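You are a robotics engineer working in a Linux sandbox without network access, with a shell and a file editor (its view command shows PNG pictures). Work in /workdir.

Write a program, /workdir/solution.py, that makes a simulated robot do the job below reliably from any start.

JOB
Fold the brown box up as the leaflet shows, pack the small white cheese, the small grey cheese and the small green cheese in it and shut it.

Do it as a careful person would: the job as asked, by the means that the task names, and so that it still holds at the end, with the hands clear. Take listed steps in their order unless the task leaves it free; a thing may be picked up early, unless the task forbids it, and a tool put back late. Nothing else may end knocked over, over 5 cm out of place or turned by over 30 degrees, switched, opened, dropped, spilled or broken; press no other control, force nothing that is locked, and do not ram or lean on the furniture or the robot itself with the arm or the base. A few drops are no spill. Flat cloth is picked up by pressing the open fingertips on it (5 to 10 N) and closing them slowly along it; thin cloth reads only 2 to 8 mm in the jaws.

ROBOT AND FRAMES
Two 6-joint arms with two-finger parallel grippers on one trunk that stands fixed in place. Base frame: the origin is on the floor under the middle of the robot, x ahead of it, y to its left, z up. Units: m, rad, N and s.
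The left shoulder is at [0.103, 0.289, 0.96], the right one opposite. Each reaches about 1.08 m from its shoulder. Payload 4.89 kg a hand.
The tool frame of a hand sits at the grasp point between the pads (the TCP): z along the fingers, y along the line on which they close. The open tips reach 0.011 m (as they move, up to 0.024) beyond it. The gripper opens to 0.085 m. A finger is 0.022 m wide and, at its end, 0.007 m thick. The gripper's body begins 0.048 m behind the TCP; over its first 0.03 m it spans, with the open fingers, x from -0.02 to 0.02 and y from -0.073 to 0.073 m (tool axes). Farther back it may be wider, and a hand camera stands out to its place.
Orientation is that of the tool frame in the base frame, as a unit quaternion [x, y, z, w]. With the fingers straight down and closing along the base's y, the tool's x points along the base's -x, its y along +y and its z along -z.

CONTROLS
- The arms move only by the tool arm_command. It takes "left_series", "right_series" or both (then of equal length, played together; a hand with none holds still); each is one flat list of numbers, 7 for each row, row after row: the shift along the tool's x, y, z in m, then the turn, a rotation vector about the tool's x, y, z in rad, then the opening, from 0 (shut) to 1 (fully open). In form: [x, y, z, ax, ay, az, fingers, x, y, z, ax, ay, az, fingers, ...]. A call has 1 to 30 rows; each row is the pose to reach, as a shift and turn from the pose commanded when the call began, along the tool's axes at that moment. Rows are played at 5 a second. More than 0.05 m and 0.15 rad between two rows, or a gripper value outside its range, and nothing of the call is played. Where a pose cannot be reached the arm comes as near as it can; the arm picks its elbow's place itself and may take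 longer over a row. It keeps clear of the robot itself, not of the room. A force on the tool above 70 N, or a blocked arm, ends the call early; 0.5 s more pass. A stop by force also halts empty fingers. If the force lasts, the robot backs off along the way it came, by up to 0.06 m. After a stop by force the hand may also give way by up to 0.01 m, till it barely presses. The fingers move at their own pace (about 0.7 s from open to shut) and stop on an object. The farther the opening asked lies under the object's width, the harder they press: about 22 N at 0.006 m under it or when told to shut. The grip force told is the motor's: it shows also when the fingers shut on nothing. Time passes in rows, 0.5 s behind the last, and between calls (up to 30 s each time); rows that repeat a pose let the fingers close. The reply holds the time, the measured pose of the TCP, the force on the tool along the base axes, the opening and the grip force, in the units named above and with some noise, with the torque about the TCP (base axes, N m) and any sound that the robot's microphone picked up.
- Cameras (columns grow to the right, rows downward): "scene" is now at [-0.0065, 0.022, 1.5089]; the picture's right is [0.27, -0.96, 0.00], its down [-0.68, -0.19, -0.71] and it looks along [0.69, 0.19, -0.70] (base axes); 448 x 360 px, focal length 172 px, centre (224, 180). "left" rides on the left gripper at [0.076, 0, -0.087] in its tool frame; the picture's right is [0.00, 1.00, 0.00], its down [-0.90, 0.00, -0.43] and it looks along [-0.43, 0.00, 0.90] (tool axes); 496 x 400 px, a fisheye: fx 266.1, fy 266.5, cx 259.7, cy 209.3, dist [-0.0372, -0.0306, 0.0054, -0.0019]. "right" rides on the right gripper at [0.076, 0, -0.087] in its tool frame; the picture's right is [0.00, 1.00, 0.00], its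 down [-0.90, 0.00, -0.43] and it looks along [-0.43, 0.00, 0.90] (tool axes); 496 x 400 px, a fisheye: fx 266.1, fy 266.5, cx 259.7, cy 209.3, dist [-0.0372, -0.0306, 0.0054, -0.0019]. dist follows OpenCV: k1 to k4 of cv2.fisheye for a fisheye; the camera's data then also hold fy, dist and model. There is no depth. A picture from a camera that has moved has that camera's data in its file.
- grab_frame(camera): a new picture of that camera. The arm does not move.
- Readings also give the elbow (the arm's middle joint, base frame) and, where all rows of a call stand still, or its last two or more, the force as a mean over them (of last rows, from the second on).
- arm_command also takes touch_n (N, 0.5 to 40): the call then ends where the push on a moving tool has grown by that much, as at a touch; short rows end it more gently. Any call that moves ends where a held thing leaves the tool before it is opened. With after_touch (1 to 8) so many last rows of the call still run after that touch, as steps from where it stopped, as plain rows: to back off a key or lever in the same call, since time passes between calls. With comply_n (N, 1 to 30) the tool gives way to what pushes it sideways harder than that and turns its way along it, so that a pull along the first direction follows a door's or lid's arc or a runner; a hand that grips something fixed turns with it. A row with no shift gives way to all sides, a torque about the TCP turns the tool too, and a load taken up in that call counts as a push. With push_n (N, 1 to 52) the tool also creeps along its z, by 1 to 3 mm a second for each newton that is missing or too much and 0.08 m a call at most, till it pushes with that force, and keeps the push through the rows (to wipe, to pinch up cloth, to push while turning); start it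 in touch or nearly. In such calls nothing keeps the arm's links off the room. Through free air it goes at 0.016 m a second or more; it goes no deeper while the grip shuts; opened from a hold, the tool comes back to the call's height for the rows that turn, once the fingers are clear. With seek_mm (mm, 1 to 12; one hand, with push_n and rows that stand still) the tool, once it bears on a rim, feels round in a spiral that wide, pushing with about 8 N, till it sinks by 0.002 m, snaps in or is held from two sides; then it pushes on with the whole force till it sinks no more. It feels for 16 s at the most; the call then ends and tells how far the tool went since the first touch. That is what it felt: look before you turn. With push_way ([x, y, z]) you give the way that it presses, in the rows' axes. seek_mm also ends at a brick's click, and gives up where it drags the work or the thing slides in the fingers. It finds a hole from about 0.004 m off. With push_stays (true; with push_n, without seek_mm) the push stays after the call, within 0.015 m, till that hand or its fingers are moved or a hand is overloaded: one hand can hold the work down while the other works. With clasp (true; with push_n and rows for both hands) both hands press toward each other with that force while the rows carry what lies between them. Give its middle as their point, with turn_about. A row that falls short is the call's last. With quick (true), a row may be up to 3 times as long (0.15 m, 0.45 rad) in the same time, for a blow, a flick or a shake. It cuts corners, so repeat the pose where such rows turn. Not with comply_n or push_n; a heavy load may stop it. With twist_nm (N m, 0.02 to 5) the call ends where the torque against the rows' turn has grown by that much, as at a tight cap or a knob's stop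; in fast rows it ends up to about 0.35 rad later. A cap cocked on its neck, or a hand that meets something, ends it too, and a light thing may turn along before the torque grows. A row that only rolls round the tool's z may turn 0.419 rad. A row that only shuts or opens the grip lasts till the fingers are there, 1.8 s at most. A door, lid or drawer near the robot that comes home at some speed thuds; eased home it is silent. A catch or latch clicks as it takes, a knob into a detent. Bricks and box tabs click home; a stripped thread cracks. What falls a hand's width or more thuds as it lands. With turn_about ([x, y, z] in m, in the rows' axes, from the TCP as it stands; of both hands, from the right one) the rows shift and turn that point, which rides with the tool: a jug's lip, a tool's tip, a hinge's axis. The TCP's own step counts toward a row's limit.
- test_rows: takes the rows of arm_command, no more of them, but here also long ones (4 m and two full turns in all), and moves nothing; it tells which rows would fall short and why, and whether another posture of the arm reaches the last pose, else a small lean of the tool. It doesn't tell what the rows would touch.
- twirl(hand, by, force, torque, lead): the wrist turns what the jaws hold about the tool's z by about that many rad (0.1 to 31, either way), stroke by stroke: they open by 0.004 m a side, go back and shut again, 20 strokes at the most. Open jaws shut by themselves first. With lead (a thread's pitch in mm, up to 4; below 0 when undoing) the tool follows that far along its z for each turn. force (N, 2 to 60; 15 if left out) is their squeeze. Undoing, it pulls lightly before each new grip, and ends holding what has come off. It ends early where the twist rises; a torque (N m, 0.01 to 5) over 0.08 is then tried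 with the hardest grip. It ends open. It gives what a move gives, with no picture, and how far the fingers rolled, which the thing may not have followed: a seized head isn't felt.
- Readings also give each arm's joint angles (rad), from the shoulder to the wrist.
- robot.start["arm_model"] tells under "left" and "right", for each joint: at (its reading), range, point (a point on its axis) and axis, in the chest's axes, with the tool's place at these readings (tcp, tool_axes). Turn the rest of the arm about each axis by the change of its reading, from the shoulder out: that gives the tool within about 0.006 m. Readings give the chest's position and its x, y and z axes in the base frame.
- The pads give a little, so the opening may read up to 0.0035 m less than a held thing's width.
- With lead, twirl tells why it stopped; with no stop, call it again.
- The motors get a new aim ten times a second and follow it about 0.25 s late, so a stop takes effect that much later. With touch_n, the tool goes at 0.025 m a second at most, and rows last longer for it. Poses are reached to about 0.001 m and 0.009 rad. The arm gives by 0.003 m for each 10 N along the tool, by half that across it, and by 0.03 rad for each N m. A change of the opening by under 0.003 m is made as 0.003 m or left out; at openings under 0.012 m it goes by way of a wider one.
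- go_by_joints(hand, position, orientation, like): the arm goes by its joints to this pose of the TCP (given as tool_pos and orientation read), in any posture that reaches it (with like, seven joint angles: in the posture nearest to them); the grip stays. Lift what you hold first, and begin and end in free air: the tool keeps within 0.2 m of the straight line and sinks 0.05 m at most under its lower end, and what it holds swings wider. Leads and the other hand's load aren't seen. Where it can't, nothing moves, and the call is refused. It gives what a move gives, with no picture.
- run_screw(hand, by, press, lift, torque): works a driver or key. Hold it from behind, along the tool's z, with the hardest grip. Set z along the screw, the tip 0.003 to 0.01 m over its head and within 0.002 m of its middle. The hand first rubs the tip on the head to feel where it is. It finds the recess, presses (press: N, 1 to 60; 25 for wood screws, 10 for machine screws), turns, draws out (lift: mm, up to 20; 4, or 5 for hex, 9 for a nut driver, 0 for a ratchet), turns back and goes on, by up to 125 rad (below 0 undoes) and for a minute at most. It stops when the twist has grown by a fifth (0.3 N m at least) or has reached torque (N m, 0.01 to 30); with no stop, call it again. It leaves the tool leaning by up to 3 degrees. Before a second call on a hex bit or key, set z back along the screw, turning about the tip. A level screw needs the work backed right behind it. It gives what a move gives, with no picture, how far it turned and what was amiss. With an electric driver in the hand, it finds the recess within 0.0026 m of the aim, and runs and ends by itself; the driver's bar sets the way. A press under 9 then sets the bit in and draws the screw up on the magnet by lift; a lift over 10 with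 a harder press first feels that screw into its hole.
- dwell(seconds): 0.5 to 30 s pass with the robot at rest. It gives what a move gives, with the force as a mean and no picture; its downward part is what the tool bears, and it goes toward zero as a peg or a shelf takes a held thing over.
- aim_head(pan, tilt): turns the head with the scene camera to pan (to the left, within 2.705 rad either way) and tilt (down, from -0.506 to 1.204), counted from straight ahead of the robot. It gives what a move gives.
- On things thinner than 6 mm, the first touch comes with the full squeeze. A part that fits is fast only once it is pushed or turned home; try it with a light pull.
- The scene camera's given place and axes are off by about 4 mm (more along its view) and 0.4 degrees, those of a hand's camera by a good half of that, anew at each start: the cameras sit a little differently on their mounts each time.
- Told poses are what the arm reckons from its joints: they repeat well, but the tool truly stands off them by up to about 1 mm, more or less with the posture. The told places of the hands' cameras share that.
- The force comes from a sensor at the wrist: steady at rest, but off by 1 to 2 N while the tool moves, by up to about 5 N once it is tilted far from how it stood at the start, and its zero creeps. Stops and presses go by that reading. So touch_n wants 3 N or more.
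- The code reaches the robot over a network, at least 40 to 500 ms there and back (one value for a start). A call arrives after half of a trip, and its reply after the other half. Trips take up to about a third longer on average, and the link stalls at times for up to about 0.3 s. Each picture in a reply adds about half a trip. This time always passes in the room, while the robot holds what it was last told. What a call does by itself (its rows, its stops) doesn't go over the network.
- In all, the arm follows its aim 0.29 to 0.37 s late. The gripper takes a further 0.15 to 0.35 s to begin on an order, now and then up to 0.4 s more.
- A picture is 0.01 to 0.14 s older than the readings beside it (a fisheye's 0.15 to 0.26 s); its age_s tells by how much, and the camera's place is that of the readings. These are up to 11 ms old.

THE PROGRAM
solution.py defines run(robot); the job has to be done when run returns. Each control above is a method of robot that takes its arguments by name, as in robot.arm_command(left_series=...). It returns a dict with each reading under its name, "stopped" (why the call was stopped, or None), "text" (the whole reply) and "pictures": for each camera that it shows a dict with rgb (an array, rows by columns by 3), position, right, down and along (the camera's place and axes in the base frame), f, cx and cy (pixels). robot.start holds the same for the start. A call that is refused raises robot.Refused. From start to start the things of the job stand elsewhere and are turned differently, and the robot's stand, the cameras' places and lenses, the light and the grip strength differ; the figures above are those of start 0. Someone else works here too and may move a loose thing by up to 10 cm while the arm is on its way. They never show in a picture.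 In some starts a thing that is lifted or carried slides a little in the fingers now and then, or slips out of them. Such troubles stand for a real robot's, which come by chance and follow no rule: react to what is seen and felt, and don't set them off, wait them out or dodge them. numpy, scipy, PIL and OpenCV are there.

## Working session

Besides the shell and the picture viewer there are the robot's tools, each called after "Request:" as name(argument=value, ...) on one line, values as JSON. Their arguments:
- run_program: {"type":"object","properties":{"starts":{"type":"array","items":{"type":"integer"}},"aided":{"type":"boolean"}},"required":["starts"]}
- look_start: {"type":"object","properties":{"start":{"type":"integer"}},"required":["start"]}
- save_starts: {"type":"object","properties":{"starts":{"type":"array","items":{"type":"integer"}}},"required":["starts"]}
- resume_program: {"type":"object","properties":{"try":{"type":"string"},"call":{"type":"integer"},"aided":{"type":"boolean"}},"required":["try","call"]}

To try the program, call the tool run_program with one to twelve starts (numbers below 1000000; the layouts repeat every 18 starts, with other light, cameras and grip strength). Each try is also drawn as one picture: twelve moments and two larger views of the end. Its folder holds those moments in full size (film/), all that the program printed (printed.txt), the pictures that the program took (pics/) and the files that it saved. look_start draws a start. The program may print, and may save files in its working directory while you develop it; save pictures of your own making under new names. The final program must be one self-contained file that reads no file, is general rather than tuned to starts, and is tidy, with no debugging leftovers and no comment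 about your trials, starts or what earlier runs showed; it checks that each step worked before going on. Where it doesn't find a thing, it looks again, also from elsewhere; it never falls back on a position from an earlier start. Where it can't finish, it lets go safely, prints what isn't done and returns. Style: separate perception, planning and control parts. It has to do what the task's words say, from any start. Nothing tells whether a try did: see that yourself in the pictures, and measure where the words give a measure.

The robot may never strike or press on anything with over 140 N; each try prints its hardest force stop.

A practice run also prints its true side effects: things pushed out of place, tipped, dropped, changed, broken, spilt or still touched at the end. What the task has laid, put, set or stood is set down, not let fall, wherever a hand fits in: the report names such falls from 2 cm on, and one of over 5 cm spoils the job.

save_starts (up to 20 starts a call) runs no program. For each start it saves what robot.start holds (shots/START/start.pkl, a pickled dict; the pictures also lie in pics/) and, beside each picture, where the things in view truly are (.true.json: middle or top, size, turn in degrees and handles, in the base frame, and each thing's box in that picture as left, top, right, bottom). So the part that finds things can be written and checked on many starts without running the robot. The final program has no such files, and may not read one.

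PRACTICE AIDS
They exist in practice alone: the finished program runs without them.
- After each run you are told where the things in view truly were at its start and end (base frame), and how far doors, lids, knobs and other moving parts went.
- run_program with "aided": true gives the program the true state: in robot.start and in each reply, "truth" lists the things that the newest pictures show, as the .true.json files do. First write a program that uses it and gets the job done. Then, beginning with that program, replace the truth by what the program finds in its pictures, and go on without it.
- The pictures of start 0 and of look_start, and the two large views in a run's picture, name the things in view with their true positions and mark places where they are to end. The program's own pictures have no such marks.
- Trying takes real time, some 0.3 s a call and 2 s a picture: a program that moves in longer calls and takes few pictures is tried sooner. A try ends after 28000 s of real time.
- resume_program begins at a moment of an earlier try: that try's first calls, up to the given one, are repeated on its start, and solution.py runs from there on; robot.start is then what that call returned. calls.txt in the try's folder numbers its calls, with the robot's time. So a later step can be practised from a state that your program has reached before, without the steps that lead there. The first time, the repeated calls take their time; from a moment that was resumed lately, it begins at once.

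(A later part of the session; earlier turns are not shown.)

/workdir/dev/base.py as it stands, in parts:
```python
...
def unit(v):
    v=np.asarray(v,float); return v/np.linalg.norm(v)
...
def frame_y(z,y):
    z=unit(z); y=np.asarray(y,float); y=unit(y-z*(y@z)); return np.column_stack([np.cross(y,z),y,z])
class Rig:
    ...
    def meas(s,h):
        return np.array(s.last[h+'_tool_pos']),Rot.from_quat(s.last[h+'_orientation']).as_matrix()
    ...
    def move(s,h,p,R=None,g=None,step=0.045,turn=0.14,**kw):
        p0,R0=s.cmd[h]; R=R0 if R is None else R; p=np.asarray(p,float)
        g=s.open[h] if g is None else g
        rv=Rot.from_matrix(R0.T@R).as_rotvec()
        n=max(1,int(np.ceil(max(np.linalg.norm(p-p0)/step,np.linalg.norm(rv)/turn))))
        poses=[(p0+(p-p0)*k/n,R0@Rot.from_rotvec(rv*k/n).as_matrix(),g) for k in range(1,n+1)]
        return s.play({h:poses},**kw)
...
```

View /workdir/runs/002_start2/film.png

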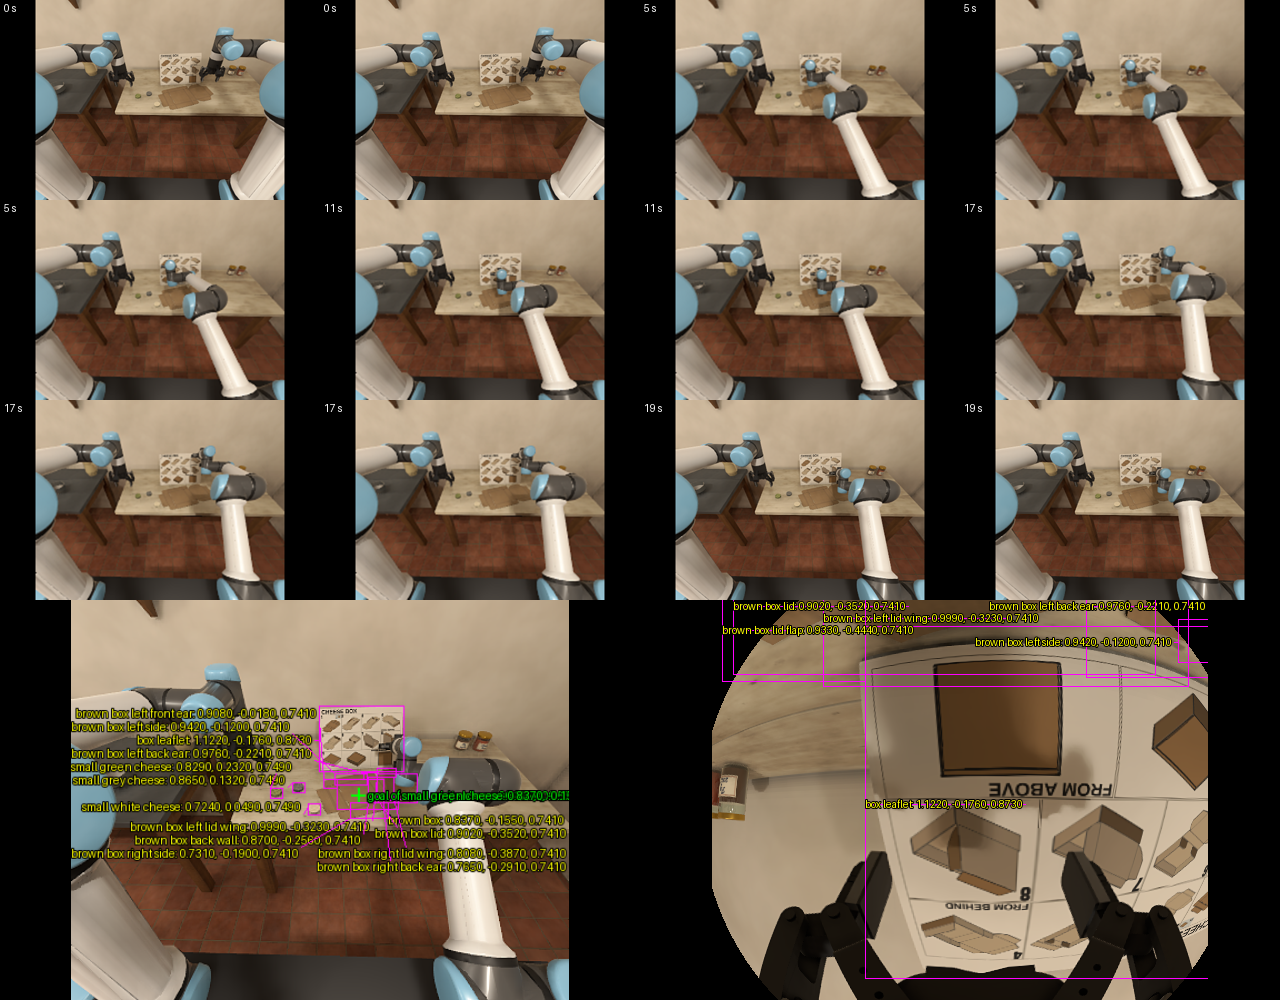

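```bash
cd /workdir; cat > dev/t1.py <<'E'
def run(robot):
    g=Rig(robot)
    def look(h,cam,along,up):
        Rc=np.column_stack([[0,1,0],[-0.9028,0,-0.43],[-0.43,0,0.9028]])
        a=unit(along); d=-np.asarray(up,float); d=unit(d-a*(d@a)); W=np.column_stack([np.cross(d,a),d,a])
        R=W@Rc.T; R=Rot.from_matrix(R).as_matrix()
        p=np.asarray(cam)-R@[0.076,0,-0.087]
        r=g.move(h,p,R)
        robot.grab_frame(camera=h)
    look('right',[0.80,-0.21,1.02],[1,0,-0.15],[0,0,-1])
    for y in (-0.05,-0.14,-0.23,-0.32):
        for z in (1.0,0.92,0.85):
            look('right',[0.93+(z-0.85)*0.25-(y+0.05)*0.09,y,z],[1,0,-0.1],[0,0,-1])
    look('right',[0.80,-0.21,1.02],[1,0,-0.15],[0,0,-1])
    for x,y,z in [(0.84,-0.24,1.05),(0.80,-0.08,0.95),(0.86,-0.2,0.95),(0.92,-0.36,0.95)]:
        look('right',[x,y,z],[0.2,0,-1],[-1,0,0])
E
cat dev/base.py dev/t1.py > solution.py
```

```text
(no output)
```

Request:
run_program(starts=[2])

```text
start 2: the program ran to its end; ended at 32 s after 36 calls; force stops 0; side effects: none; picture: runs/003_start2/film.png
truly, at the start (base frame, m): brown box middle [0.837, -0.155, 0.741], turned -162.0 degrees; small white cheese middle [0.724, 0.049, 0.749], turned 84.0 degrees; brown box inside top [0.837, -0.157, 0.743], turned -162.0 degrees; small grey cheese middle [0.865, 0.132, 0.749], turned -65.0 degrees; small green cheese middle [0.829, 0.232, 0.749], turned -26.0 degrees; brown box right back ear middle [0.765, -0.291, 0.741], turned to 0.0 degrees (shut 90.0, open 0.0); brown box right side middle [0.731, -0.19, 0.741], turned to 0.0 degrees (shut 90.0, open 0.0); brown box right lid wing middle [0.808, -0.387, 0.741], turned to 0.0 degrees (shut 90.0, open 0.0); brown box back wall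 middle [0.87, -0.256, 0.741], turned to -0.0 degrees (shut 90.0, open 0.0); brown box right front ear middle [0.698, -0.088, 0.741], turned to -0.0 degrees (shut 90.0, open 0.0); brown box lid middle [0.902, -0.352, 0.741], turned to 0.0 degrees (shut 90.0, open 0.0); brown box front wall middle [0.803, -0.054, 0.741], turned to -0.0 degrees (shut 90.0, open 0.0); brown box inner wall middle [0.786, -0.002, 0.741], turned to 0.0 degrees (shut 90.0, open 0.0); brown box wall top middle [0.795, -0.028, 0.741], turned to -0.0 degrees (shut 90.0, open 0.0); brown box lid flap middle [0.933, -0.444, 0.741], turned to 0.0 degrees (shut 90.0, open 0.0); brown box left back ear middle [0.976, -0.221, 0.741], turned to 0.0 degrees (shut 90.0, open 0.0)
truly, at the end (base frame, m): brown box middle [0.837, -0.155, 0.741], turned -162.0 degrees; small white cheese middle [0.724, 0.049, 0.749], turned 84.0 degrees; brown box inside top [0.837, -0.157, 0.743], turned -162.0 degrees; small grey cheese middle [0.865, 0.132, 0.749], turned -65.0 degrees; small green cheese middle [0.829, 0.232, 0.749], turned -26.0 degrees; brown box back wall middle [0.87, -0.256, 0.741], turned to -0.0 degrees (shut 90.0, open 0.0); brown box left back ear middle [0.976, -0.221, 0.741], turned to 0.0 degrees (shut 90.0, open 0.0); brown box lid middle [0.902, -0.352, 0.741], turned to 0.0 degrees (shut 90.0, open 0.0); brown box left side middle [0.942, -0.12, 0.741], turned to 0.0 degrees (shut 90.0, open 0.0); brown box left lid wing middle [0.999, -0.323, 0.741], turned to 0.0 degrees (shut 90.0, open 0.0); brown box right back ear middle [0.765, -0.291, 0.741], turned to 0.0 degrees (shut 90.0, open 0.0); brown box right side middle [0.731, -0.19, 0.741], turned to 0.0 degrees (shut 90.0, open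 0.0); brown box right lid wing middle [0.808, -0.387, 0.741], turned to 0.0 degrees (shut 90.0, open 0.0); box leaflet middle [1.122, -0.176, 0.873], turned -85.0 degrees; brown box front wall middle [0.803, -0.054, 0.741], turned to -0.0 degrees (shut 90.0, open 0.0); brown box lid flap middle [0.933, -0.444, 0.741], turned to 0.0 degrees (shut 90.0, open 0.0)
truly, parts that move: brown box right back ear turns from 90 (shut) to 0 (open) degrees: 0 at the start, 0 to 0 on the way, 0 at the end; brown box right side turns from 90 (shut) to 0 (open) degrees: 0 at the start, 0 to 0 on the way, 0 at the end; brown box right lid wing turns from 90 (shut) to 0 (open) degrees: 0 at the start, 0 to 0 on the way, 0 at the end; brown box back wall turns from 90 (shut) to 0 (open) degrees: -0 at the start, -0 to -0 on the way, -0 at the end; brown box right front ear turns from 90 (shut) to 0 (open) degrees: -0 at the start, -0 to -0 on the way, -0 at the end; brown box lid turns from 90 (shut) to 0 (open) degrees: 0 at the start, 0 to 0 on the way, 0 at the end; brown box front wall turns from 90 (shut) to 0 (open) degrees: -0 at the start, -0 to -0 on the way, -0 at the end; brown box inner wall turns from 90 (shut) to 0 (open) degrees: 0 at the start, 0 to 0 on the way, 0 at the end
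```

```bash
cd /workdir; ls runs/003_start2/pics/*.png | tr '\n' ' '; cat > tools/cam.py <<'E'
import numpy as np, json, cv2
from PIL import Image
def load(f):
    d=json.load(open(f.replace('.png','.json'))); d={k:(np.array(v) if isinstance(v,list) else v) for k,v in d.items()}
    d['rgb']=np.array(Image.open(f).convert('RGB')); return d
def project(d,P):
    Q=(P-d['position'])@np.column_stack([d['right'],d['down'],d['along']])
    if 'dist' in d:
        r=np.hypot(Q[...,0],Q[...,1])+1e-12; t=np.arctan2(r,Q[...,2]); k=d['dist']; t2=t*t
        td=t*(1+t2*(k[0]+t2*(k[1]+t2*(k[2]+t2*k[3]))))
        td=np.where(t>1.35,10,td)
        return np.stack([d['cx']+d['f']*td*Q[...,0]/r,d['cy']+d['fy']*td*Q[...,1]/r],-1)
    return np.stack([d['cx']+d['f']*Q[...,0]/Q[...,2],d['cy']+d['f']*Q[...,1]/Q[...,2]],-1)
def rectify(d,o,ex,ey,w,h,res):
    u,v=np.meshgrid(np.arange(w),np.arange(h))
    P=np.asarray(o)+u[...,None]*res*np.asarray(ex)+v[...,None]*res*np.asarray(ey)
    uv=project(d,P).astype(np.float32)
    return cv2.remap(d['rgb'],uv[...,0],uv[...,1],cv2.INTER_CUBIC),uv
E
python3 - <<'E'
import sys,glob; sys.path.insert(0,'/workdir/tools')
from cam import *
fs=sorted(glob.glob('/workdir/runs/003_start2/pics/*_right.png'))[1:]
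yaw=np.radians(-85); ex=np.array([np.cos(yaw),np.sin(yaw),0]); n=np.array([-ex[1],ex[0],0])
t=np.radians(15); ey=-(np.array([0,0,1])*np.cos(t)+n*np.sin(t))
c=np.array([1.122,-0.176,0.873]); res=0.00025; w,h=1900,1250
o=c-ex*w/2*res-ey*h/2*res
best=np.full((h,w),1e9); out=np.zeros((h,w,3),np.uint8)
for f in fs[1:13]:
    d=load(f); im,uv=rectify(d,o,ex,ey,w,h,res)
    s=np.hypot(uv[...,0]-260,(uv[...,1]-170))+1000*((uv[...,1]>240)&(abs(uv[...,0]-255)>70))
    m=s<best; out[m]=im[m]; best[m]=s[m]
Image.fromarray(out).save('/workdir/view/a.png')
Image.open(fs[0]).rotate(180).resize((1488,1200),Image.LANCZOS).save('/workdir/view/b.png')
E
```

```text
runs/003_start2/pics/000_left.png runs/003_start2/pics/000_right.png runs/003_start2/pics/000_scene.png runs/003_start2/pics/002_right.png runs/003_start2/pics/004_right.png runs/003_start2/pics/007_right.png runs/003_start2/pics/009_right.png runs/003_start2/pics/011_right.png runs/003_start2/pics/013_right.png runs/003_start2/pics/016_right.png runs/003_start2/pics/018_right.png runs/003_start2/pics/020_right.png runs/003_start2/pics/022_right.png runs/003_start2/pics/025_right.png runs/003_start2/pics/027_right.png runs/003_start2/pics/029_right.png runs/003_start2/pics/031_right.png runs/003_start2/pics/034_right.png runs/003_start2/pics/036_right.png runs/003_start2/pics/039_right.png runs/003_start2/pics/041_right.png 
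```

View /workdir/view/a.png

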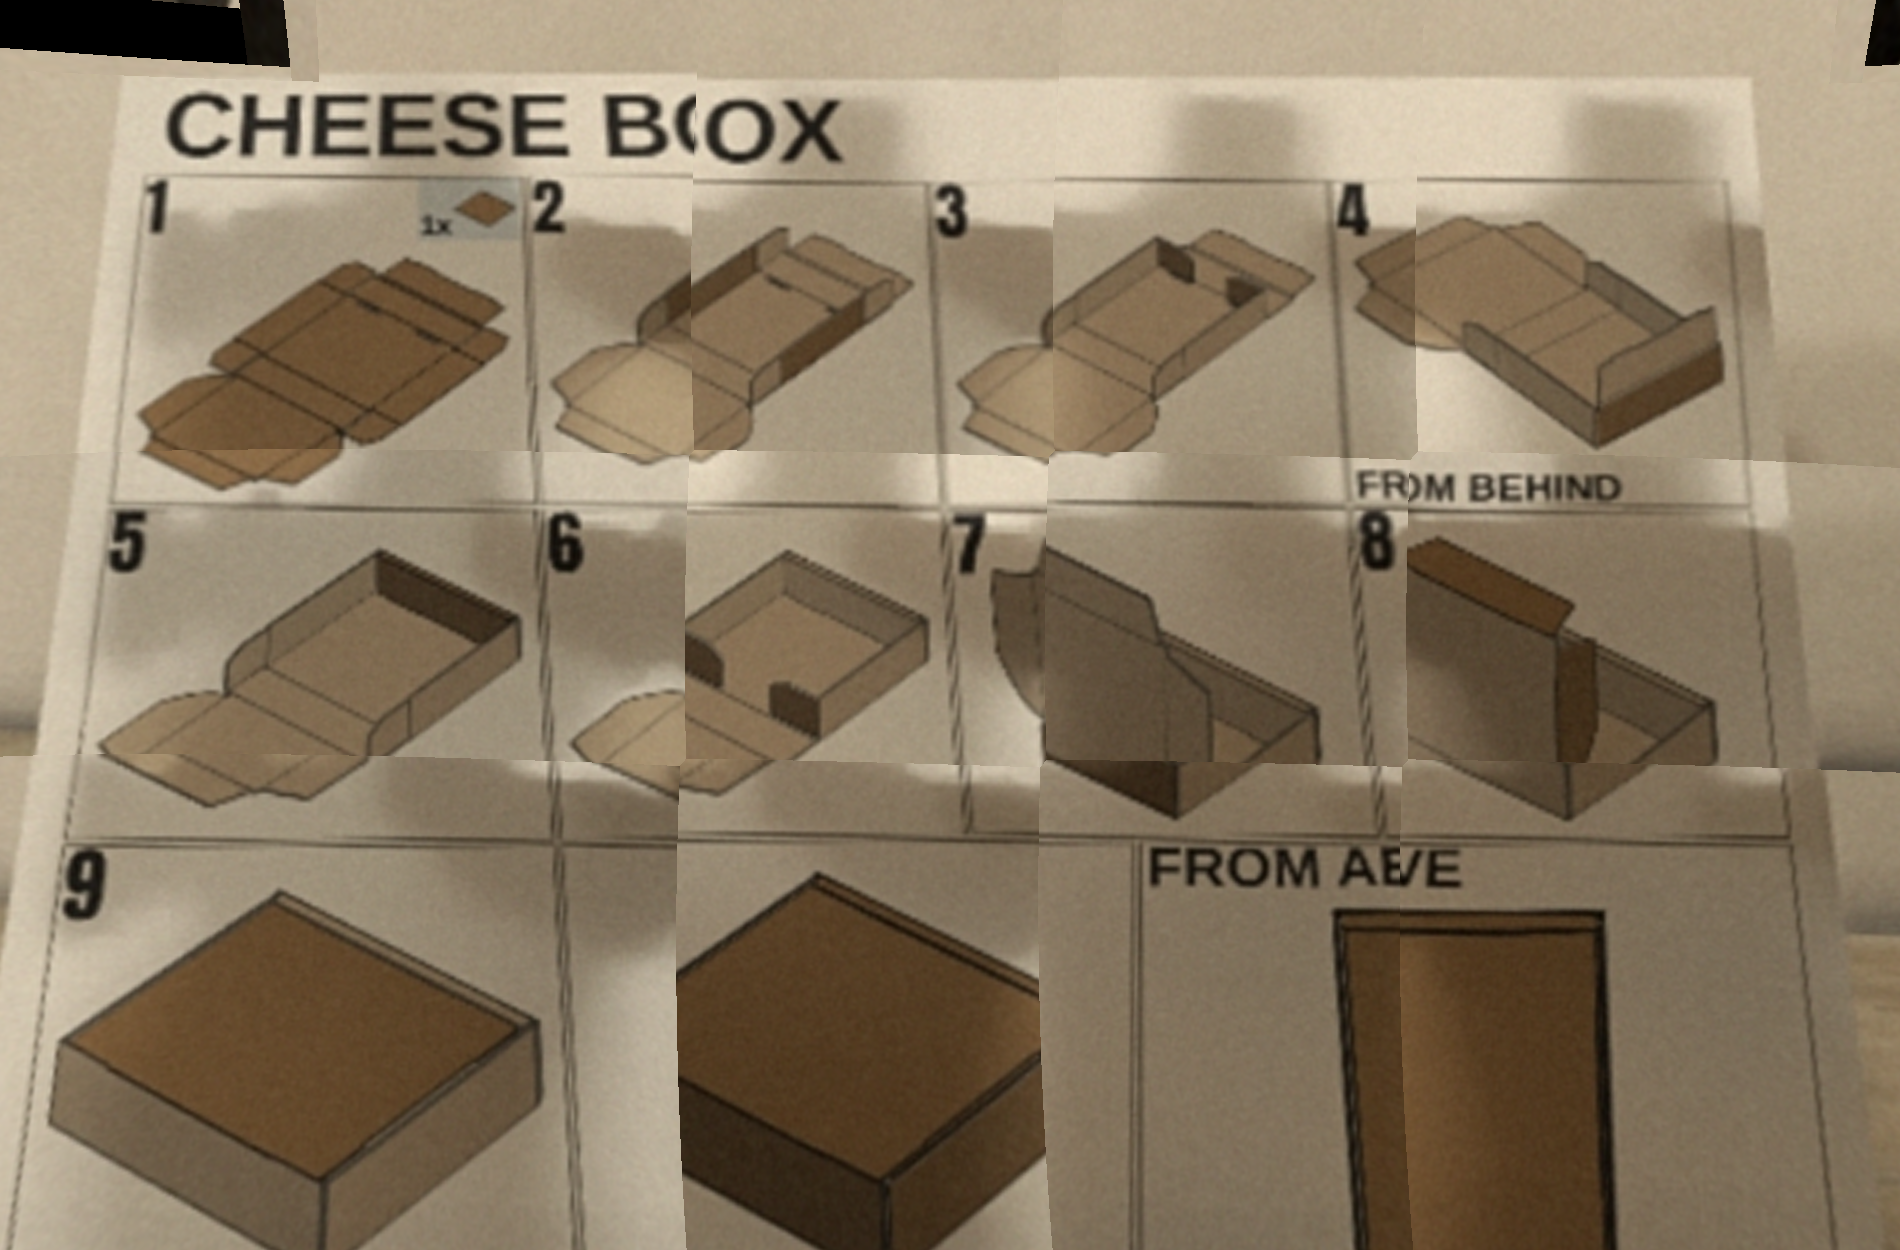

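```bash
cd /workdir; python3 - <<'E'
import sys,glob; sys.path.insert(0,'/workdir/tools')
from cam import *
fs=sorted(glob.glob('/workdir/runs/003_start2/pics/*_right.png'))[1:]
yaw=np.radians(-85); ex=np.array([np.cos(yaw),np.sin(yaw),0]); n=np.array([-ex[1],ex[0],0])
t=np.radians(27); ey=-(np.array([0,0,1])*np.cos(t)+n*np.sin(t))
c=np.array([1.122,-0.176,0.873]); res=0.00025; w,h=1900,1350
o=c-ex*w/2*res-ey*h/2*res
best=np.full((h,w),1e9); out=np.zeros((h,w,3),np.uint8)
for f in fs[1:13]:
    d=load(f); im,uv=rectify(d,o,ex,ey,w,h,res)
    s=np.hypot(uv[...,0]-260,(uv[...,1]-170))+1000*((uv[...,1]>240)&(abs(uv[...,0]-255)>70))
    m=s<best; out[m]=im[m]; best[m]=s[m]
Image.fromarray(np.clip(out*1.4,0,255).astype(np.uint8)[150:900]).save('/workdir/view/a.png')
yaw=np.radians(-161.6); ex=np.array([np.cos(yaw),np.sin(yaw),0]); ey=np.array([-ex[1],ex[0],0])
c=np.array([0.837,-0.155,0.743]); res=0.0003333; w,h=1800,1000
# picture: right = box +y, down = box +x
o=c-ey*0.22-ex*h/2*res
best=np.full((h,w),1e9); out=np.zeros((h,w,3),np.uint8)
for f in fs[15:]:
    d=load(f); im,uv=rectify(d,o,ey,ex,w,h,res)
    s=np.hypot(uv[...,0]-260,(uv[...,1]-170))+1000*((uv[...,1]>240)&(abs(uv[...,0]-255)>70))
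    m=s<best; out[m]=im[m]; best[m]=s[m]
out=np.clip(out*1.4,0,255).astype(np.uint8)
for k in range(-20,38,2):
    x=int(round((0.22+k*0.01)/res)); cv2.line(out,(x,0),(x,12),(255,0,0),1); cv2.putText(out,str(k*10),(x-12,28),0,0.45,(255,0,0))
for k in range(-16,17,2):
    y=int(round(h/2+k*0.01/res)); cv2.line(out,(0,y),(12,y),(255,0,0),1); cv2.putText(out,str(k*10),(15,y+4),0,0.45,(255,0,0))
Image.fromarray(out).save('/workdir/view/b.png')
E
```

```text
(no output)
```

View /workdir/view/a.png

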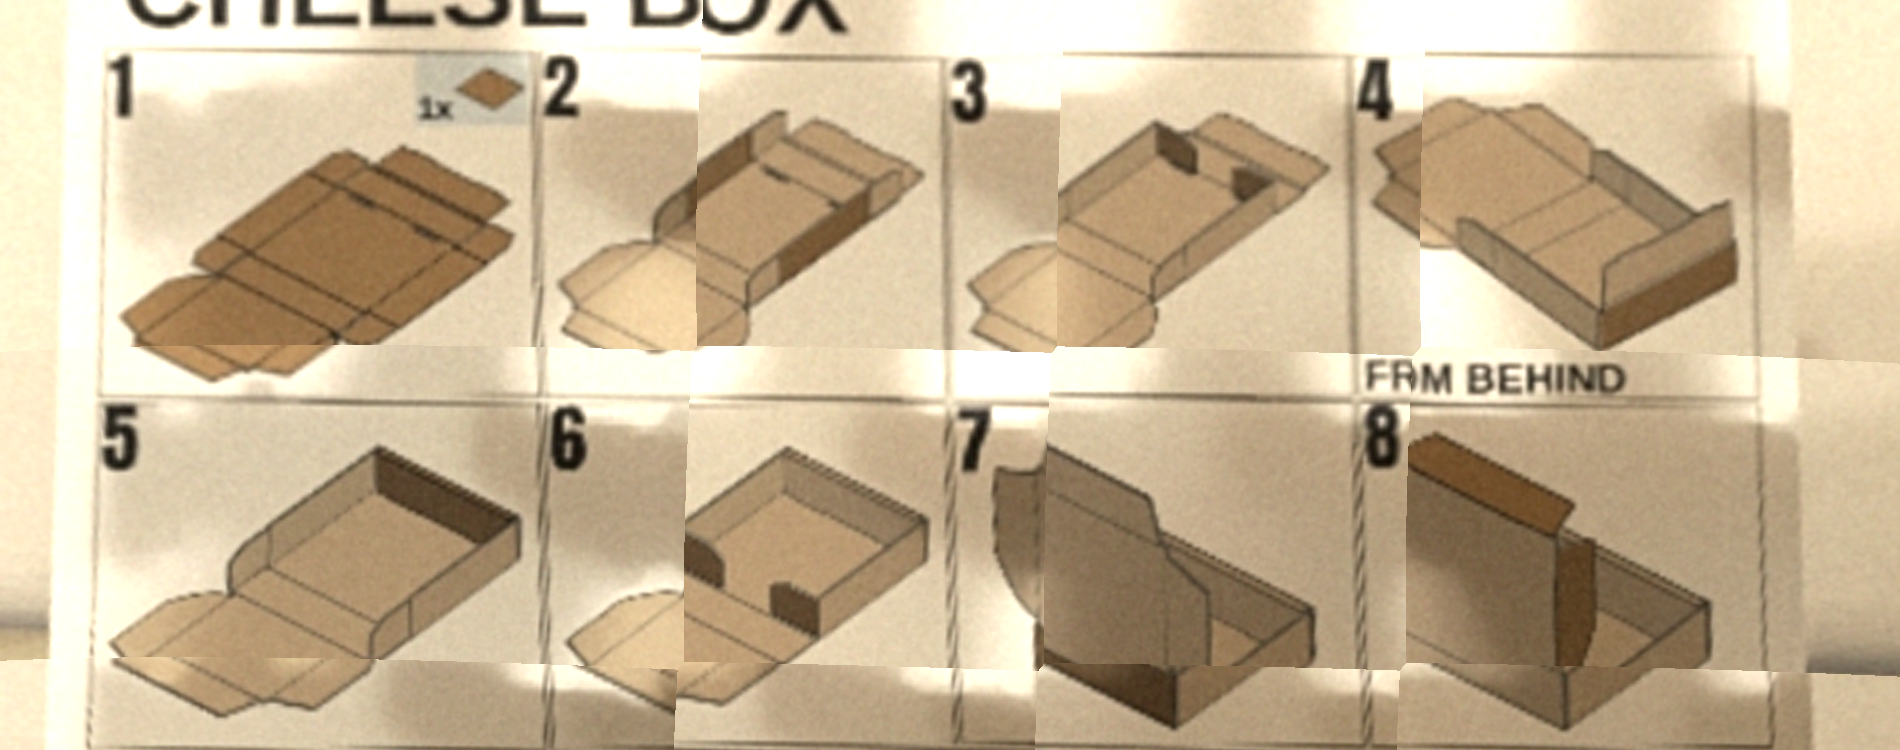

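View /workdir/view/b.png

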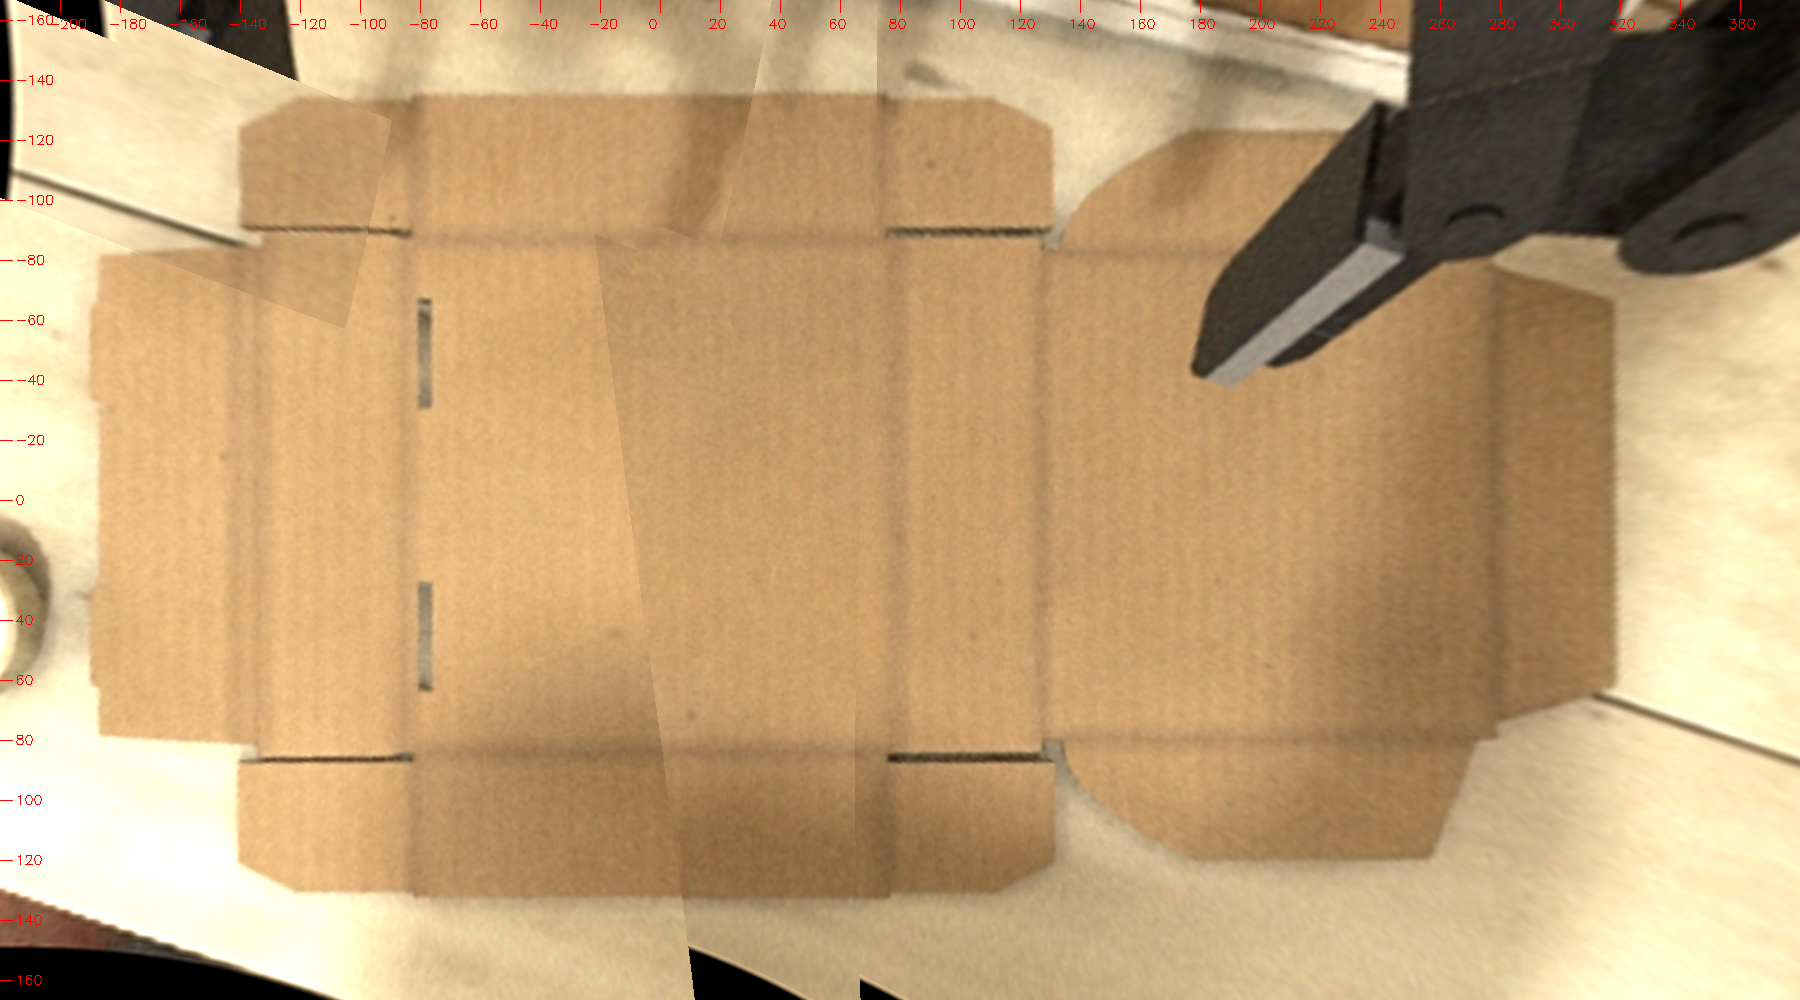

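```bash
cd /workdir; python3 -c "import mujoco" 2>&1 | tail -1; pip list 2>/dev/null | head -30; cat >> dev/base.py <<'E'
ZT=0.740
def tipz(gap):
    y=0.037-(0.0854-gap)/2
    return 0.011+np.sqrt(0.0575**2-y*y)-0.044
SHORT={'right side':'Rs','left side':'Ls','right front ear':'Rfe','left front ear':'Lfe','right back ear':'Rbe','left back ear':'Lbe','front wall':'fw','wall top':'wt','inner wall':'iw','back wall':'bw','lid':'lid','lid flap':'flap','right lid wing':'Rw','left lid wing':'Lw'}
def truth_box(rep):
    th={t['name']:t for t in rep['truth']}
    if 'brown box' not in th: return None
    b=th['brown box']; a=np.radians(b['yaw'])
    R=np.array([[np.cos(a),-np.sin(a),0],[np.sin(a),np.cos(a),0],[0,0,1]])
    return np.array([b['centre'][0],b['centre'][1],ZT]),R
def angles(rep):
    if 'truth' not in rep: return ''
    th={t['name']:t for t in rep['truth']}
    s=' '.join(f"{v}={th['brown box '+k]['now']:.0f}" for k,v in SHORT.items() if 'brown box '+k in th and abs(th['brown box '+k]['now'])>0.6)
    if 'brown box' in th: b=th['brown box']; s+=f" box={b['centre']},{b['yaw']},{b['tilt']}"
    return s
class Dev(Rig):
    def setbox(s,box): s.o,s.B=box
    def W(s,p): return s.o+s.B@(np.asarray(p,float)*1e-3)
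    def pose(s,pt,z,y,gap,finger=0,dx=0):
        """pt (box mm): place of the tip edge of the pad of finger (+1,-1; 0 middle)"""
        R=frame_y(s.B@unit(z),s.B@np.asarray(y,float))
        return s.W(pt)-R@[dx*1e-3,finger*gap*1e-3/2,tipz(gap*1e-3)],R,min(1,gap/85)
    def log(s,tag=''):
        r=s.last; out=f"{r['clock']:.1f} {tag}"
        for h in ('left','right'):
            p,R=s.meas(h); gap=r[h+'_finger_gap']
            tip=s.B.T@(p+R[:,2]*tipz(gap)-s.o)*1e3; e=s.B.T@(p-s.cmd[h][0])*1e3
            f=s.B.T@np.array(r[h+'_ft_force'])
            out+=f" |{h[0].upper()} {np.round(tip,1).tolist()} e{np.round(e,1).tolist()} F{np.round(f,1).tolist()} g{gap*1e3:.1f}"
        print(out,'|',angles(r), r.get('sound') or '')
        for l in r['text'].split('\n'):
            if not any(l.startswith(k) for k in ('clock','left_','right_','chest','head pan','right joints','left joints')): print('    >>',l[:250])
    def dwell(s,t): s.last=s.r.dwell(seconds=t); return s.last
    def grab(s,c): s.last=s.r.grab_frame(camera=c); return s.last['pictures'][c]
E
cat > dev/t2.py <<'E'
def run(robot):
    g=Dev(robot); g.setbox(truth_box(robot.start)); print(g.o,g.B[0])
    d=np.radians
    # left holds on front part of base
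    zl=[0,np.sin(d(30)),-np.cos(d(30))]
    g.move('left',*g.pose([0,-95,80],zl,[-1,0,0],0)); g.log('L above')
    g.move('left',*g.pose([0,-95,15],zl,[-1,0,0],0)); g.log('L near')
    g.move('left',*g.pose([0,-95,-5],zl,[-1,0,0],0),touch_n=10); g.log('L touch')
    g.dwell(1); g.log()
    a=d(6); zr=[-np.sin(a),0,-np.cos(a)]
    P=lambda x,z: g.pose([x,30,z],zr,[1,0,0],85,1)
    g.move('right',*P(142,80)); g.log('R above')
    g.move('right',*P(142,12)); g.log('R near')
    g.move('right',*P(142,-5),touch_n=3); g.log('R table')
    g.dwell(1); g.log()
    g.move('right',*P(142,1.5)); g.dwell(1); g.log('R up')
    g.grab('right'); g.grab('left')
    for x in (137,135,134,133,132):
        g.move('right',*P(x,1.5)); g.dwell(0.5); g.log(f'x={x}')
    for th in (4,8,15,25,35,45):
        g.move('right',*P(86.5+45.5*np.cos(d(th)),1.5+45.5*np.sin(d(th)))); g.dwell(0.5); g.log(f'th={th}')
    g.grab('right'); g.grab('left'); g.grab('scene'); g.log()
E
cat dev/base.py dev/t2.py > solution.py
```

```text
(no output)
```

Request:
run_program(starts=[1], aided=true)

```text
start 1: the program crashed; ended at 45 s after 37 calls; force stops 0; side effects: cheese box front is still touched; picture: runs/004_start1/film.png
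truly, at the start (base frame, m): brown box middle [0.817, -0.061, 0.741], turned -175.0 degrees; small white cheese middle [0.675, 0.325, 0.749], turned 68.0 degrees; brown box inside top [0.818, -0.063, 0.743], turned -175.0 degrees; small grey cheese middle [0.921, 0.363, 0.749], turned 90.0 degrees; small green cheese middle [0.927, 0.251, 0.749], turned 88.0 degrees; brown box right side middle [0.707, -0.071, 0.741], turned to 0.0 degrees (shut 90.0, open 0.0); brown box right back ear middle [0.716, -0.176, 0.741], turned to 0.0 degrees (shut 90.0, open 0.0); brown box right front ear middle [0.697, 0.036, 0.741], turned to -0.0 degrees (shut 90.0, open 0.0); brown box right lid wing middle [0.735, -0.279, 0.741], turned to 0.0 degrees (shut 90.0, open 0.0); brown box inner wall middle [0.803, 0.1, 0.741], turned to 0.0 degrees (shut 90.0, open 0.0); brown box back wall middle [0.827, -0.167, 0.741], turned to -0.0 degrees (shut 90.0, open 0.0); brown box wall top middle [0.806, 0.073, 0.741], turned to -0.0 degrees (shut 90.0, open 0.0); brown box lid middle [0.835, -0.268, 0.741], turned to 0.0 degrees (shut 90.0, open 0.0); brown box front wall middle [0.808, 0.045, 0.741], turned to -0.0 degrees (shut 90.0, open 0.0)
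truly, at the end (base frame, m): brown box middle [0.818, -0.061, 0.742], turned -175.0 degrees; small white cheese middle [0.675, 0.325, 0.749], turned 68.0 degrees; brown box inside top [0.818, -0.063, 0.743], turned -175.0 degrees; small green cheese middle [0.927, 0.251, 0.749], turned 88.0 degrees; brown box front wall middle [0.809, 0.045, 0.741], turned to -0.0 degrees (shut 90.0, open 0.0); brown box wall top middle [0.806, 0.072, 0.742], turned to 0.1 degrees (shut 90.0, open 0.0); brown box inner wall middle [0.804, 0.1, 0.742], turned to -0.0 degrees (shut 90.0, open 0.0); brown box right side middle [0.707, -0.071, 0.741], turned to -0.0 degrees (shut 90.0, open 0.0); brown box right back ear middle [0.716, -0.176, 0.742], turned to 0.0 degrees (shut 90.0, open 0.0); brown box right front ear middle [0.698, 0.036, 0.742], turned to 0.0 degrees (shut 90.0, open 0.0); brown box left front ear middle [0.919, 0.055, 0.742], turned to 0.0 degrees (shut 90.0, open 0.0); brown box back wall middle [0.827, -0.167, 0.741], turned to -0.0 degrees (shut 90.0, open 0.0); brown box left side middle [0.929, -0.052, 0.741], turned to -0.0 degrees (shut 90.0, open 0.0); brown box right lid wing middle [0.735, -0.279, 0.741], turned to 0.0 degrees (shut 90.0, open 0.0); brown box lid middle [0.836, -0.268, 0.741], turned to 0.0 degrees (shut 90.0, open 0.0); brown box left back ear middle [0.937, -0.157, 0.741], turned to -0.0 degrees (shut 90.0, open 0.0)
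truly, parts that move: brown box right side turns from 90 (shut) to 0 (open) degrees: 0 at the start, 0 to 0 on the way, -0 at the end; brown box right back ear turns from 90 (shut) to 0 (open) degrees: 0 at the start, 0 to 0 on the way, 0 at the end; brown box right front ear turns from 90 (shut) to 0 (open) degrees: -0 at the start, -0 to -0 on the way, 0 at the end; brown box right lid wing turns from 90 (shut) to 0 (open) degrees: 0 at the start, 0 to 0 on the way, 0 at the end; brown box inner wall turns from 90 (shut) to 0 (open) degrees: 0 at the start, 0 to 0 on the way, -0 at the end; brown box back wall turns from 90 (shut) to 0 (open) degrees: -0 at the start, -0 to -0 on the way, -0 at the end; brown box wall top turns from 90 (shut) to 0 (open) degrees: -0 at the start, -0 to 0.2 on the way, 0.1 at the end; brown box lid turns from 90 (shut) to 0 (open) degrees: 0 at the start, 0 to 0 on the way, 0 at the end
.4 x=137 |L [-0.0, -94.8, 7.8] e[0.3, 0.1, 0.1] F[2.1, -0.5, 1.0] g0.0 |R [95.0, 29.8, 5.7] e[0.3, -0.3, -0.4] F[1.0, -0.8, -0.3] g85.3 |  box=[0.818, -0.061, 0.742],-175.0,0 
23.6 x=135 |L [-0.0, -94.8, 7.8] e[0.3, 0.1, 0.1] F[1.9, -0.3, 1.0] g0.0 |R [93.1, 29.7, 5.8] e[0.3, -0.3, -0.3] F[0.6, -1.1, -0.1] g85.3 |  box=[0.818, -0.061, 0.742],-175.0,0 
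25.9 x=134 |L [-0.0, -94.8, 7.8] e[0.3, 0.1, 0.1] F[1.9, -0.3, 0.9] g0.0 |R [92.0, 29.6, 5.7] e[0.2, -0.4, -0.4] F[0.6, -0.7, 0.3] g85.3 |  box=[0.818, -0.061, 0.742],-175.0,0 
28.2 x=133 |L [-0.0, -94.8, 7.8] e[0.3, 0.1, 0.1] F[2.1, -0.2, 1.0] g0.0 |R [91.3, 29.5, 6.0] e[0.5, -0.5, -0.1] F[0.2, -0.7, 1.4] g85.3 |  box=[0.818, -0.061, 0.741],-175.0,0 
30.5 x=132 |L [-0.0, -94.8, 7.8] e[0.3, 0.1, 0.1] F[1.9, -0.3, 1.0] g0.0 |R [90.5, 29.3, 6.6] e[0.7, -0.8, 0.5] F[1.2, -0.6, 2.0] g85.3 |  box=[0.818, -0.061, 0.741],-175.0,0 
32.8 th=4 |L [-0.0, -94.8, 7.8] e[0.3, 0.1, 0.1] F[2.2, -0.3, 1.1] g0.0 |R [89.4, 29.3, 8.9] e[-0.2, -0.8, -0.3] F[-0.1, -1.4, 0.1] g85.3 |  box=[0.818, -0.061, 0.742],-175.0,0 
35.1 th=8 |L [-0.0, -94.8, 7.8] e[0.3, 0.1, 0.1] F[1.8, -0.3, 1.2] g0.0 |R [89.5, 29.1, 11.7] e[0.2, -0.9, -0.7] F[-0.3, 0.0, -0.6] g85.3 |  box=[0.818, -0.061, 0.742],-175.0,0 
37.3 th=15 |L [-0.0, -94.8, 7.8] e[0.3, 0.1, 0.1] F[2.0, -0.5, 1.1] g0.0 |R [88.3, 30.2, 17.9] e[0.1, 0.1, 0.1] F[0.5, -0.9, -0.1] g85.3 |  box=[0.818, -0.061, 0.742],-175.0,0 
39.6 th=25 |L [-0.0, -94.8, 7.8] e[0.3, 0.1, 0.1] F[2.2, -0.5, 1.1] g0.0 |R [85.1, 29.7, 25.0] e[-0.3, -0.3, -0.3] F[0.6, -0.4, -0.4] g85.3 |  box=[0.818, -0.061, 0.742],-175.0,0 
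41.9 th=35 |L [-0.0, -94.8, 7.8] e[0.3, 0.1, 0.1] F[2.0, -0.4, 0.9] g0.0 |R [81.7, 29.2, 31.8] e[0.2, -0.8, -0.4] F[0.4, -0.1, -0.5] g85.3 |  box=[0.818, -0.061, 0.742],-175.0,0 
44.1 th=45 |L [-0.0, -94.8, 7.8] e[0.3, 0.1, 0.1] F[2.1, -0.5, 0.9] g0.0 |R [76.4, 29.9, 38.0] e[0.0, -0.1, -0.2] F[0.8, -0.8, 0.2] g85.3 |  box=[0.818, -0.061, 0.742],-175.0,0 
Traceback (most recent call last):
  File "solution.py", line 98, in run
    g.grab('right'); g.grab('left'); g.grab('scene'); g.log()
                                                      ~~~~~^^
  File "solution.py", line 66, in log
    r=s.last; out=f"{r['clock']:.1f} {tag}"
                     ~^^^^^^^^^
KeyError: 'clock'
```

```bash
cd /workdir; head -20 runs/004_start1/printed.txt | cut -c1-260; cat > tools/mont.py <<'E'
import sys,glob
from PIL import Image, ImageDraw
def mont(fs,out,cols=3,scale=1.3,crop=None):
    ims=[]
    for f in fs:
        im=Image.open(f).convert('RGB')
        if crop: im=im.crop(crop)
        im=im.resize((int(im.width*scale),int(im.height*scale)),Image.LANCZOS)
        im=im.point(lambda v:int(255*(v/255)**0.75))
        ImageDraw.Draw(im).text((3,3),f.split('/')[-1],fill=(255,255,0)); ims.append(im)
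    w=max(i.width for i in ims); h=max(i.height for i in ims); cols=min(cols,len(ims))
    M=Image.new('RGB',(w*cols,h*((len(ims)+cols-1)//cols)))
    for k,i in enumerate(ims): M.paste(i,((k%cols)*w,(k//cols)*h))
    M.save(out)
if __name__=='__main__':
    run=sorted(glob.glob(f'runs/{sys.argv[1]}*'))[-1]
    fs=[f for f in sorted(glob.glob(run+'/pics/*.png')) if '/000_' not in f]
    sl=eval('slice('+sys.argv[2].replace(':',',')+')') if len(sys.argv)>2 else slice(None)
    fs=fs[sl]; print(len(fs))
    mont(fs,'view/a.png',int(sys.argv[3]) if len(sys.argv)>3 else 3,float(sys.argv[4]) if len(sys.argv)>4 else 1.0)
E
python3 tools/mont.py 004 0:4 2 1.4
```

```text
[ 0.817 -0.061  0.74 ] [-0.9961947   0.08715574  0.        ]
3.1 L above |L [0.5, -94.4, 80.3] e[0.5, 0.7, 0.3] F[2.3, -0.4, 0.6] g0.0 |R [245.2, 53.3, 282.4] e[0.1, 0.1, 0.1] F[0.2, -0.2, 0.3] g85.3 |  box=[0.817, -0.061, 0.741],-175.0,0 
4.4 L near |L [0.2, -95.2, 16.0] e[0.2, -0.2, 0.9] F[1.9, -0.3, 0.7] g0.0 |R [245.2, 53.2, 282.3] e[0.1, -0.0, 0.0] F[0.7, 0.1, 1.7] g85.3 |  box=[0.817, -0.061, 0.741],-175.0,0 
STOPPED stopped in row 1 (left hand): the force on the tool changed by as much as was asked; the commanded pose now lies on the row's line, as far along as the tool got
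6.0 L touch |L [-0.3, -94.9, 7.7] e[0.0, 0.0, 0.0] F[2.1, -0.8, 2.4] g0.0 |R [245.1, 53.2, 282.3] e[0.0, 0.0, 0.0] F[0.3, 0.1, 1.2] g85.3 |  box=[0.818, -0.061, 0.741],-175.0,0 
    >> stopped in row 1 (left hand): the force on the tool changed by as much as was asked; the commanded pose now lies on the row's line, as far along as the tool got
7.8  |L [-0.2, -94.9, 7.7] e[0.1, -0.0, 0.0] F[1.5, -0.4, 1.9] g0.0 |R [245.1, 53.2, 282.3] e[0.0, 0.0, 0.0] F[0.5, -0.0, 1.4] g85.3 |  box=[0.818, -0.061, 0.741],-175.0,0 
11.0 R above |L [-0.1, -94.8, 7.7] e[0.2, 0.1, 0.0] F[2.4, -0.5, 2.2] g0.0 |R [100.1, 30.5, 83.9] e[0.3, 0.5, -0.7] F[0.4, -0.1, 0.9] g85.3 |  box=[0.818, -0.061, 0.741],-175.0,0 
12.2 R near |L [-0.0, -94.8, 7.7] e[0.3, 0.1, 0.0] F[2.3, -0.4, 2.4] g0.0 |R [99.7, 30.3, 17.0] e[0.0, 0.2, 0.4] F[1.0, -0.5, 0.1] g85.3 |  box=[0.818, -0.061, 0.741],-175.0,0 
STOPPED stopped in row 1 (right hand): the force on the tool changed by as much as was asked; the commanded pose now lies on the row's line, as far along as the tool got
13.9 R table |L [-0.1, -94.9, 7.8] e[0.3, -0.0, 0.1] F[2.0, -0.7, 1.2] g0.0 |R [99.7, 30.2, 4.6] e[0.0, 0.0, 0.0] F[0.3, -1.0, 0.4] g85.3 |  box=[0.818, -0.061, 0.741],-175.0,0 
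    >> stopped in row 1 (right hand): the force on the tool changed by as much as was asked; the commanded pose now lies on the row's line, as far along as the tool got
15.6  |L [-0.0, -94.8, 7.8] e[0.3, 0.1, 0.1] F[1.8, -0.4, 0.9] g0.0 |R [99.8, 30.2, 4.7] e[0.1, -0.0, 0.1] F[0.2, -0.9, 0.5] g85.3 |  box=[0.818, -0.061, 0.741],-175.0,0 
18.4 R up |L [-0.0, -94.8, 7.8] e[0.3, 0.1, 0.1] F[2.0, -0.4, 1.1] g0.0 |R [100.0, 29.5, 5.7] e[0.3, -0.5, -0.4] F[0.6, -0.8, -0.1] g85.3 |  box=[0.818, -0.061, 0.741],-175.0,0 
21.4 x=137 |L [-0.0, -94.8, 7.8] e[0.3, 0.1, 0.1] F[2.1, -0.5, 1.0] g0.0 |R [95.0, 29.8, 5.7] e[0.3, -0.3, -0.4] F[1.0, -0.8, -0.3] g85.3 |  box=[0.818, -0.061, 0.742],-175.0,0 
23.6 x=135 |L [-0.0, -94.8, 7.8] e[0.3, 0.1, 0.1] F[1.9, -0.3, 1.0] g0.0 |R [93.1, 29.7, 5.8] e[0.3, -0.3, -0.3] F[0.6, -1.1, -0.1] g85.3 |  box=[0.818, -0.061, 0.742],-175.0,0 
25.9 x=134 |L [-0.0, -94.8, 7.8] e[0.3, 0.1, 0.1] F[1.9, -0.3, 0.9] g0.0 |R [92.0, 29.6, 5.7] e[0.2, -0.4, -0.4] F[0.6, -0.7, 0.3] g85.3 |  box=[0.818, -0.061, 0.742],-175.0,0 
28.2 x=133 |L [-0.0, -94.8, 7.8] e[0.3, 0.1, 0.1] F[2.1, -0.2, 1.0] g0.0 |R [91.3, 29.5, 6.0] e[0.5, -0.5, -0.1] F[0.2, -0.7, 1.4] g85.3 |  box=[0.818, -0.061, 0.741],-175.0,0 
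30.5 x=132 |L [-0.0, -94.8, 7.8] e[0.3, 0.1, 0.1] F[1.9, -0.3, 1.0] g0.0 |R [90.5, 29.3, 6.6] e[0.7, -0.8, 0.5] F[1.2, -0.6, 2.0] g85.3 |  box=[0.818, -0.061, 0.741],-175.0,0 
32.8 th=4 |L [-0.0, -94.8, 7.8] e[0.3, 0.1, 0.1] F[2.2, -0.3, 1.1] g0.0 |R [89.4, 29.3, 8.9] e[-0.2, -0.8, -0.3] F[-0.1, -1.4, 0.1] g85.3 |  box=[0.818, -0.061, 0.742],-175.0,0 
4
```

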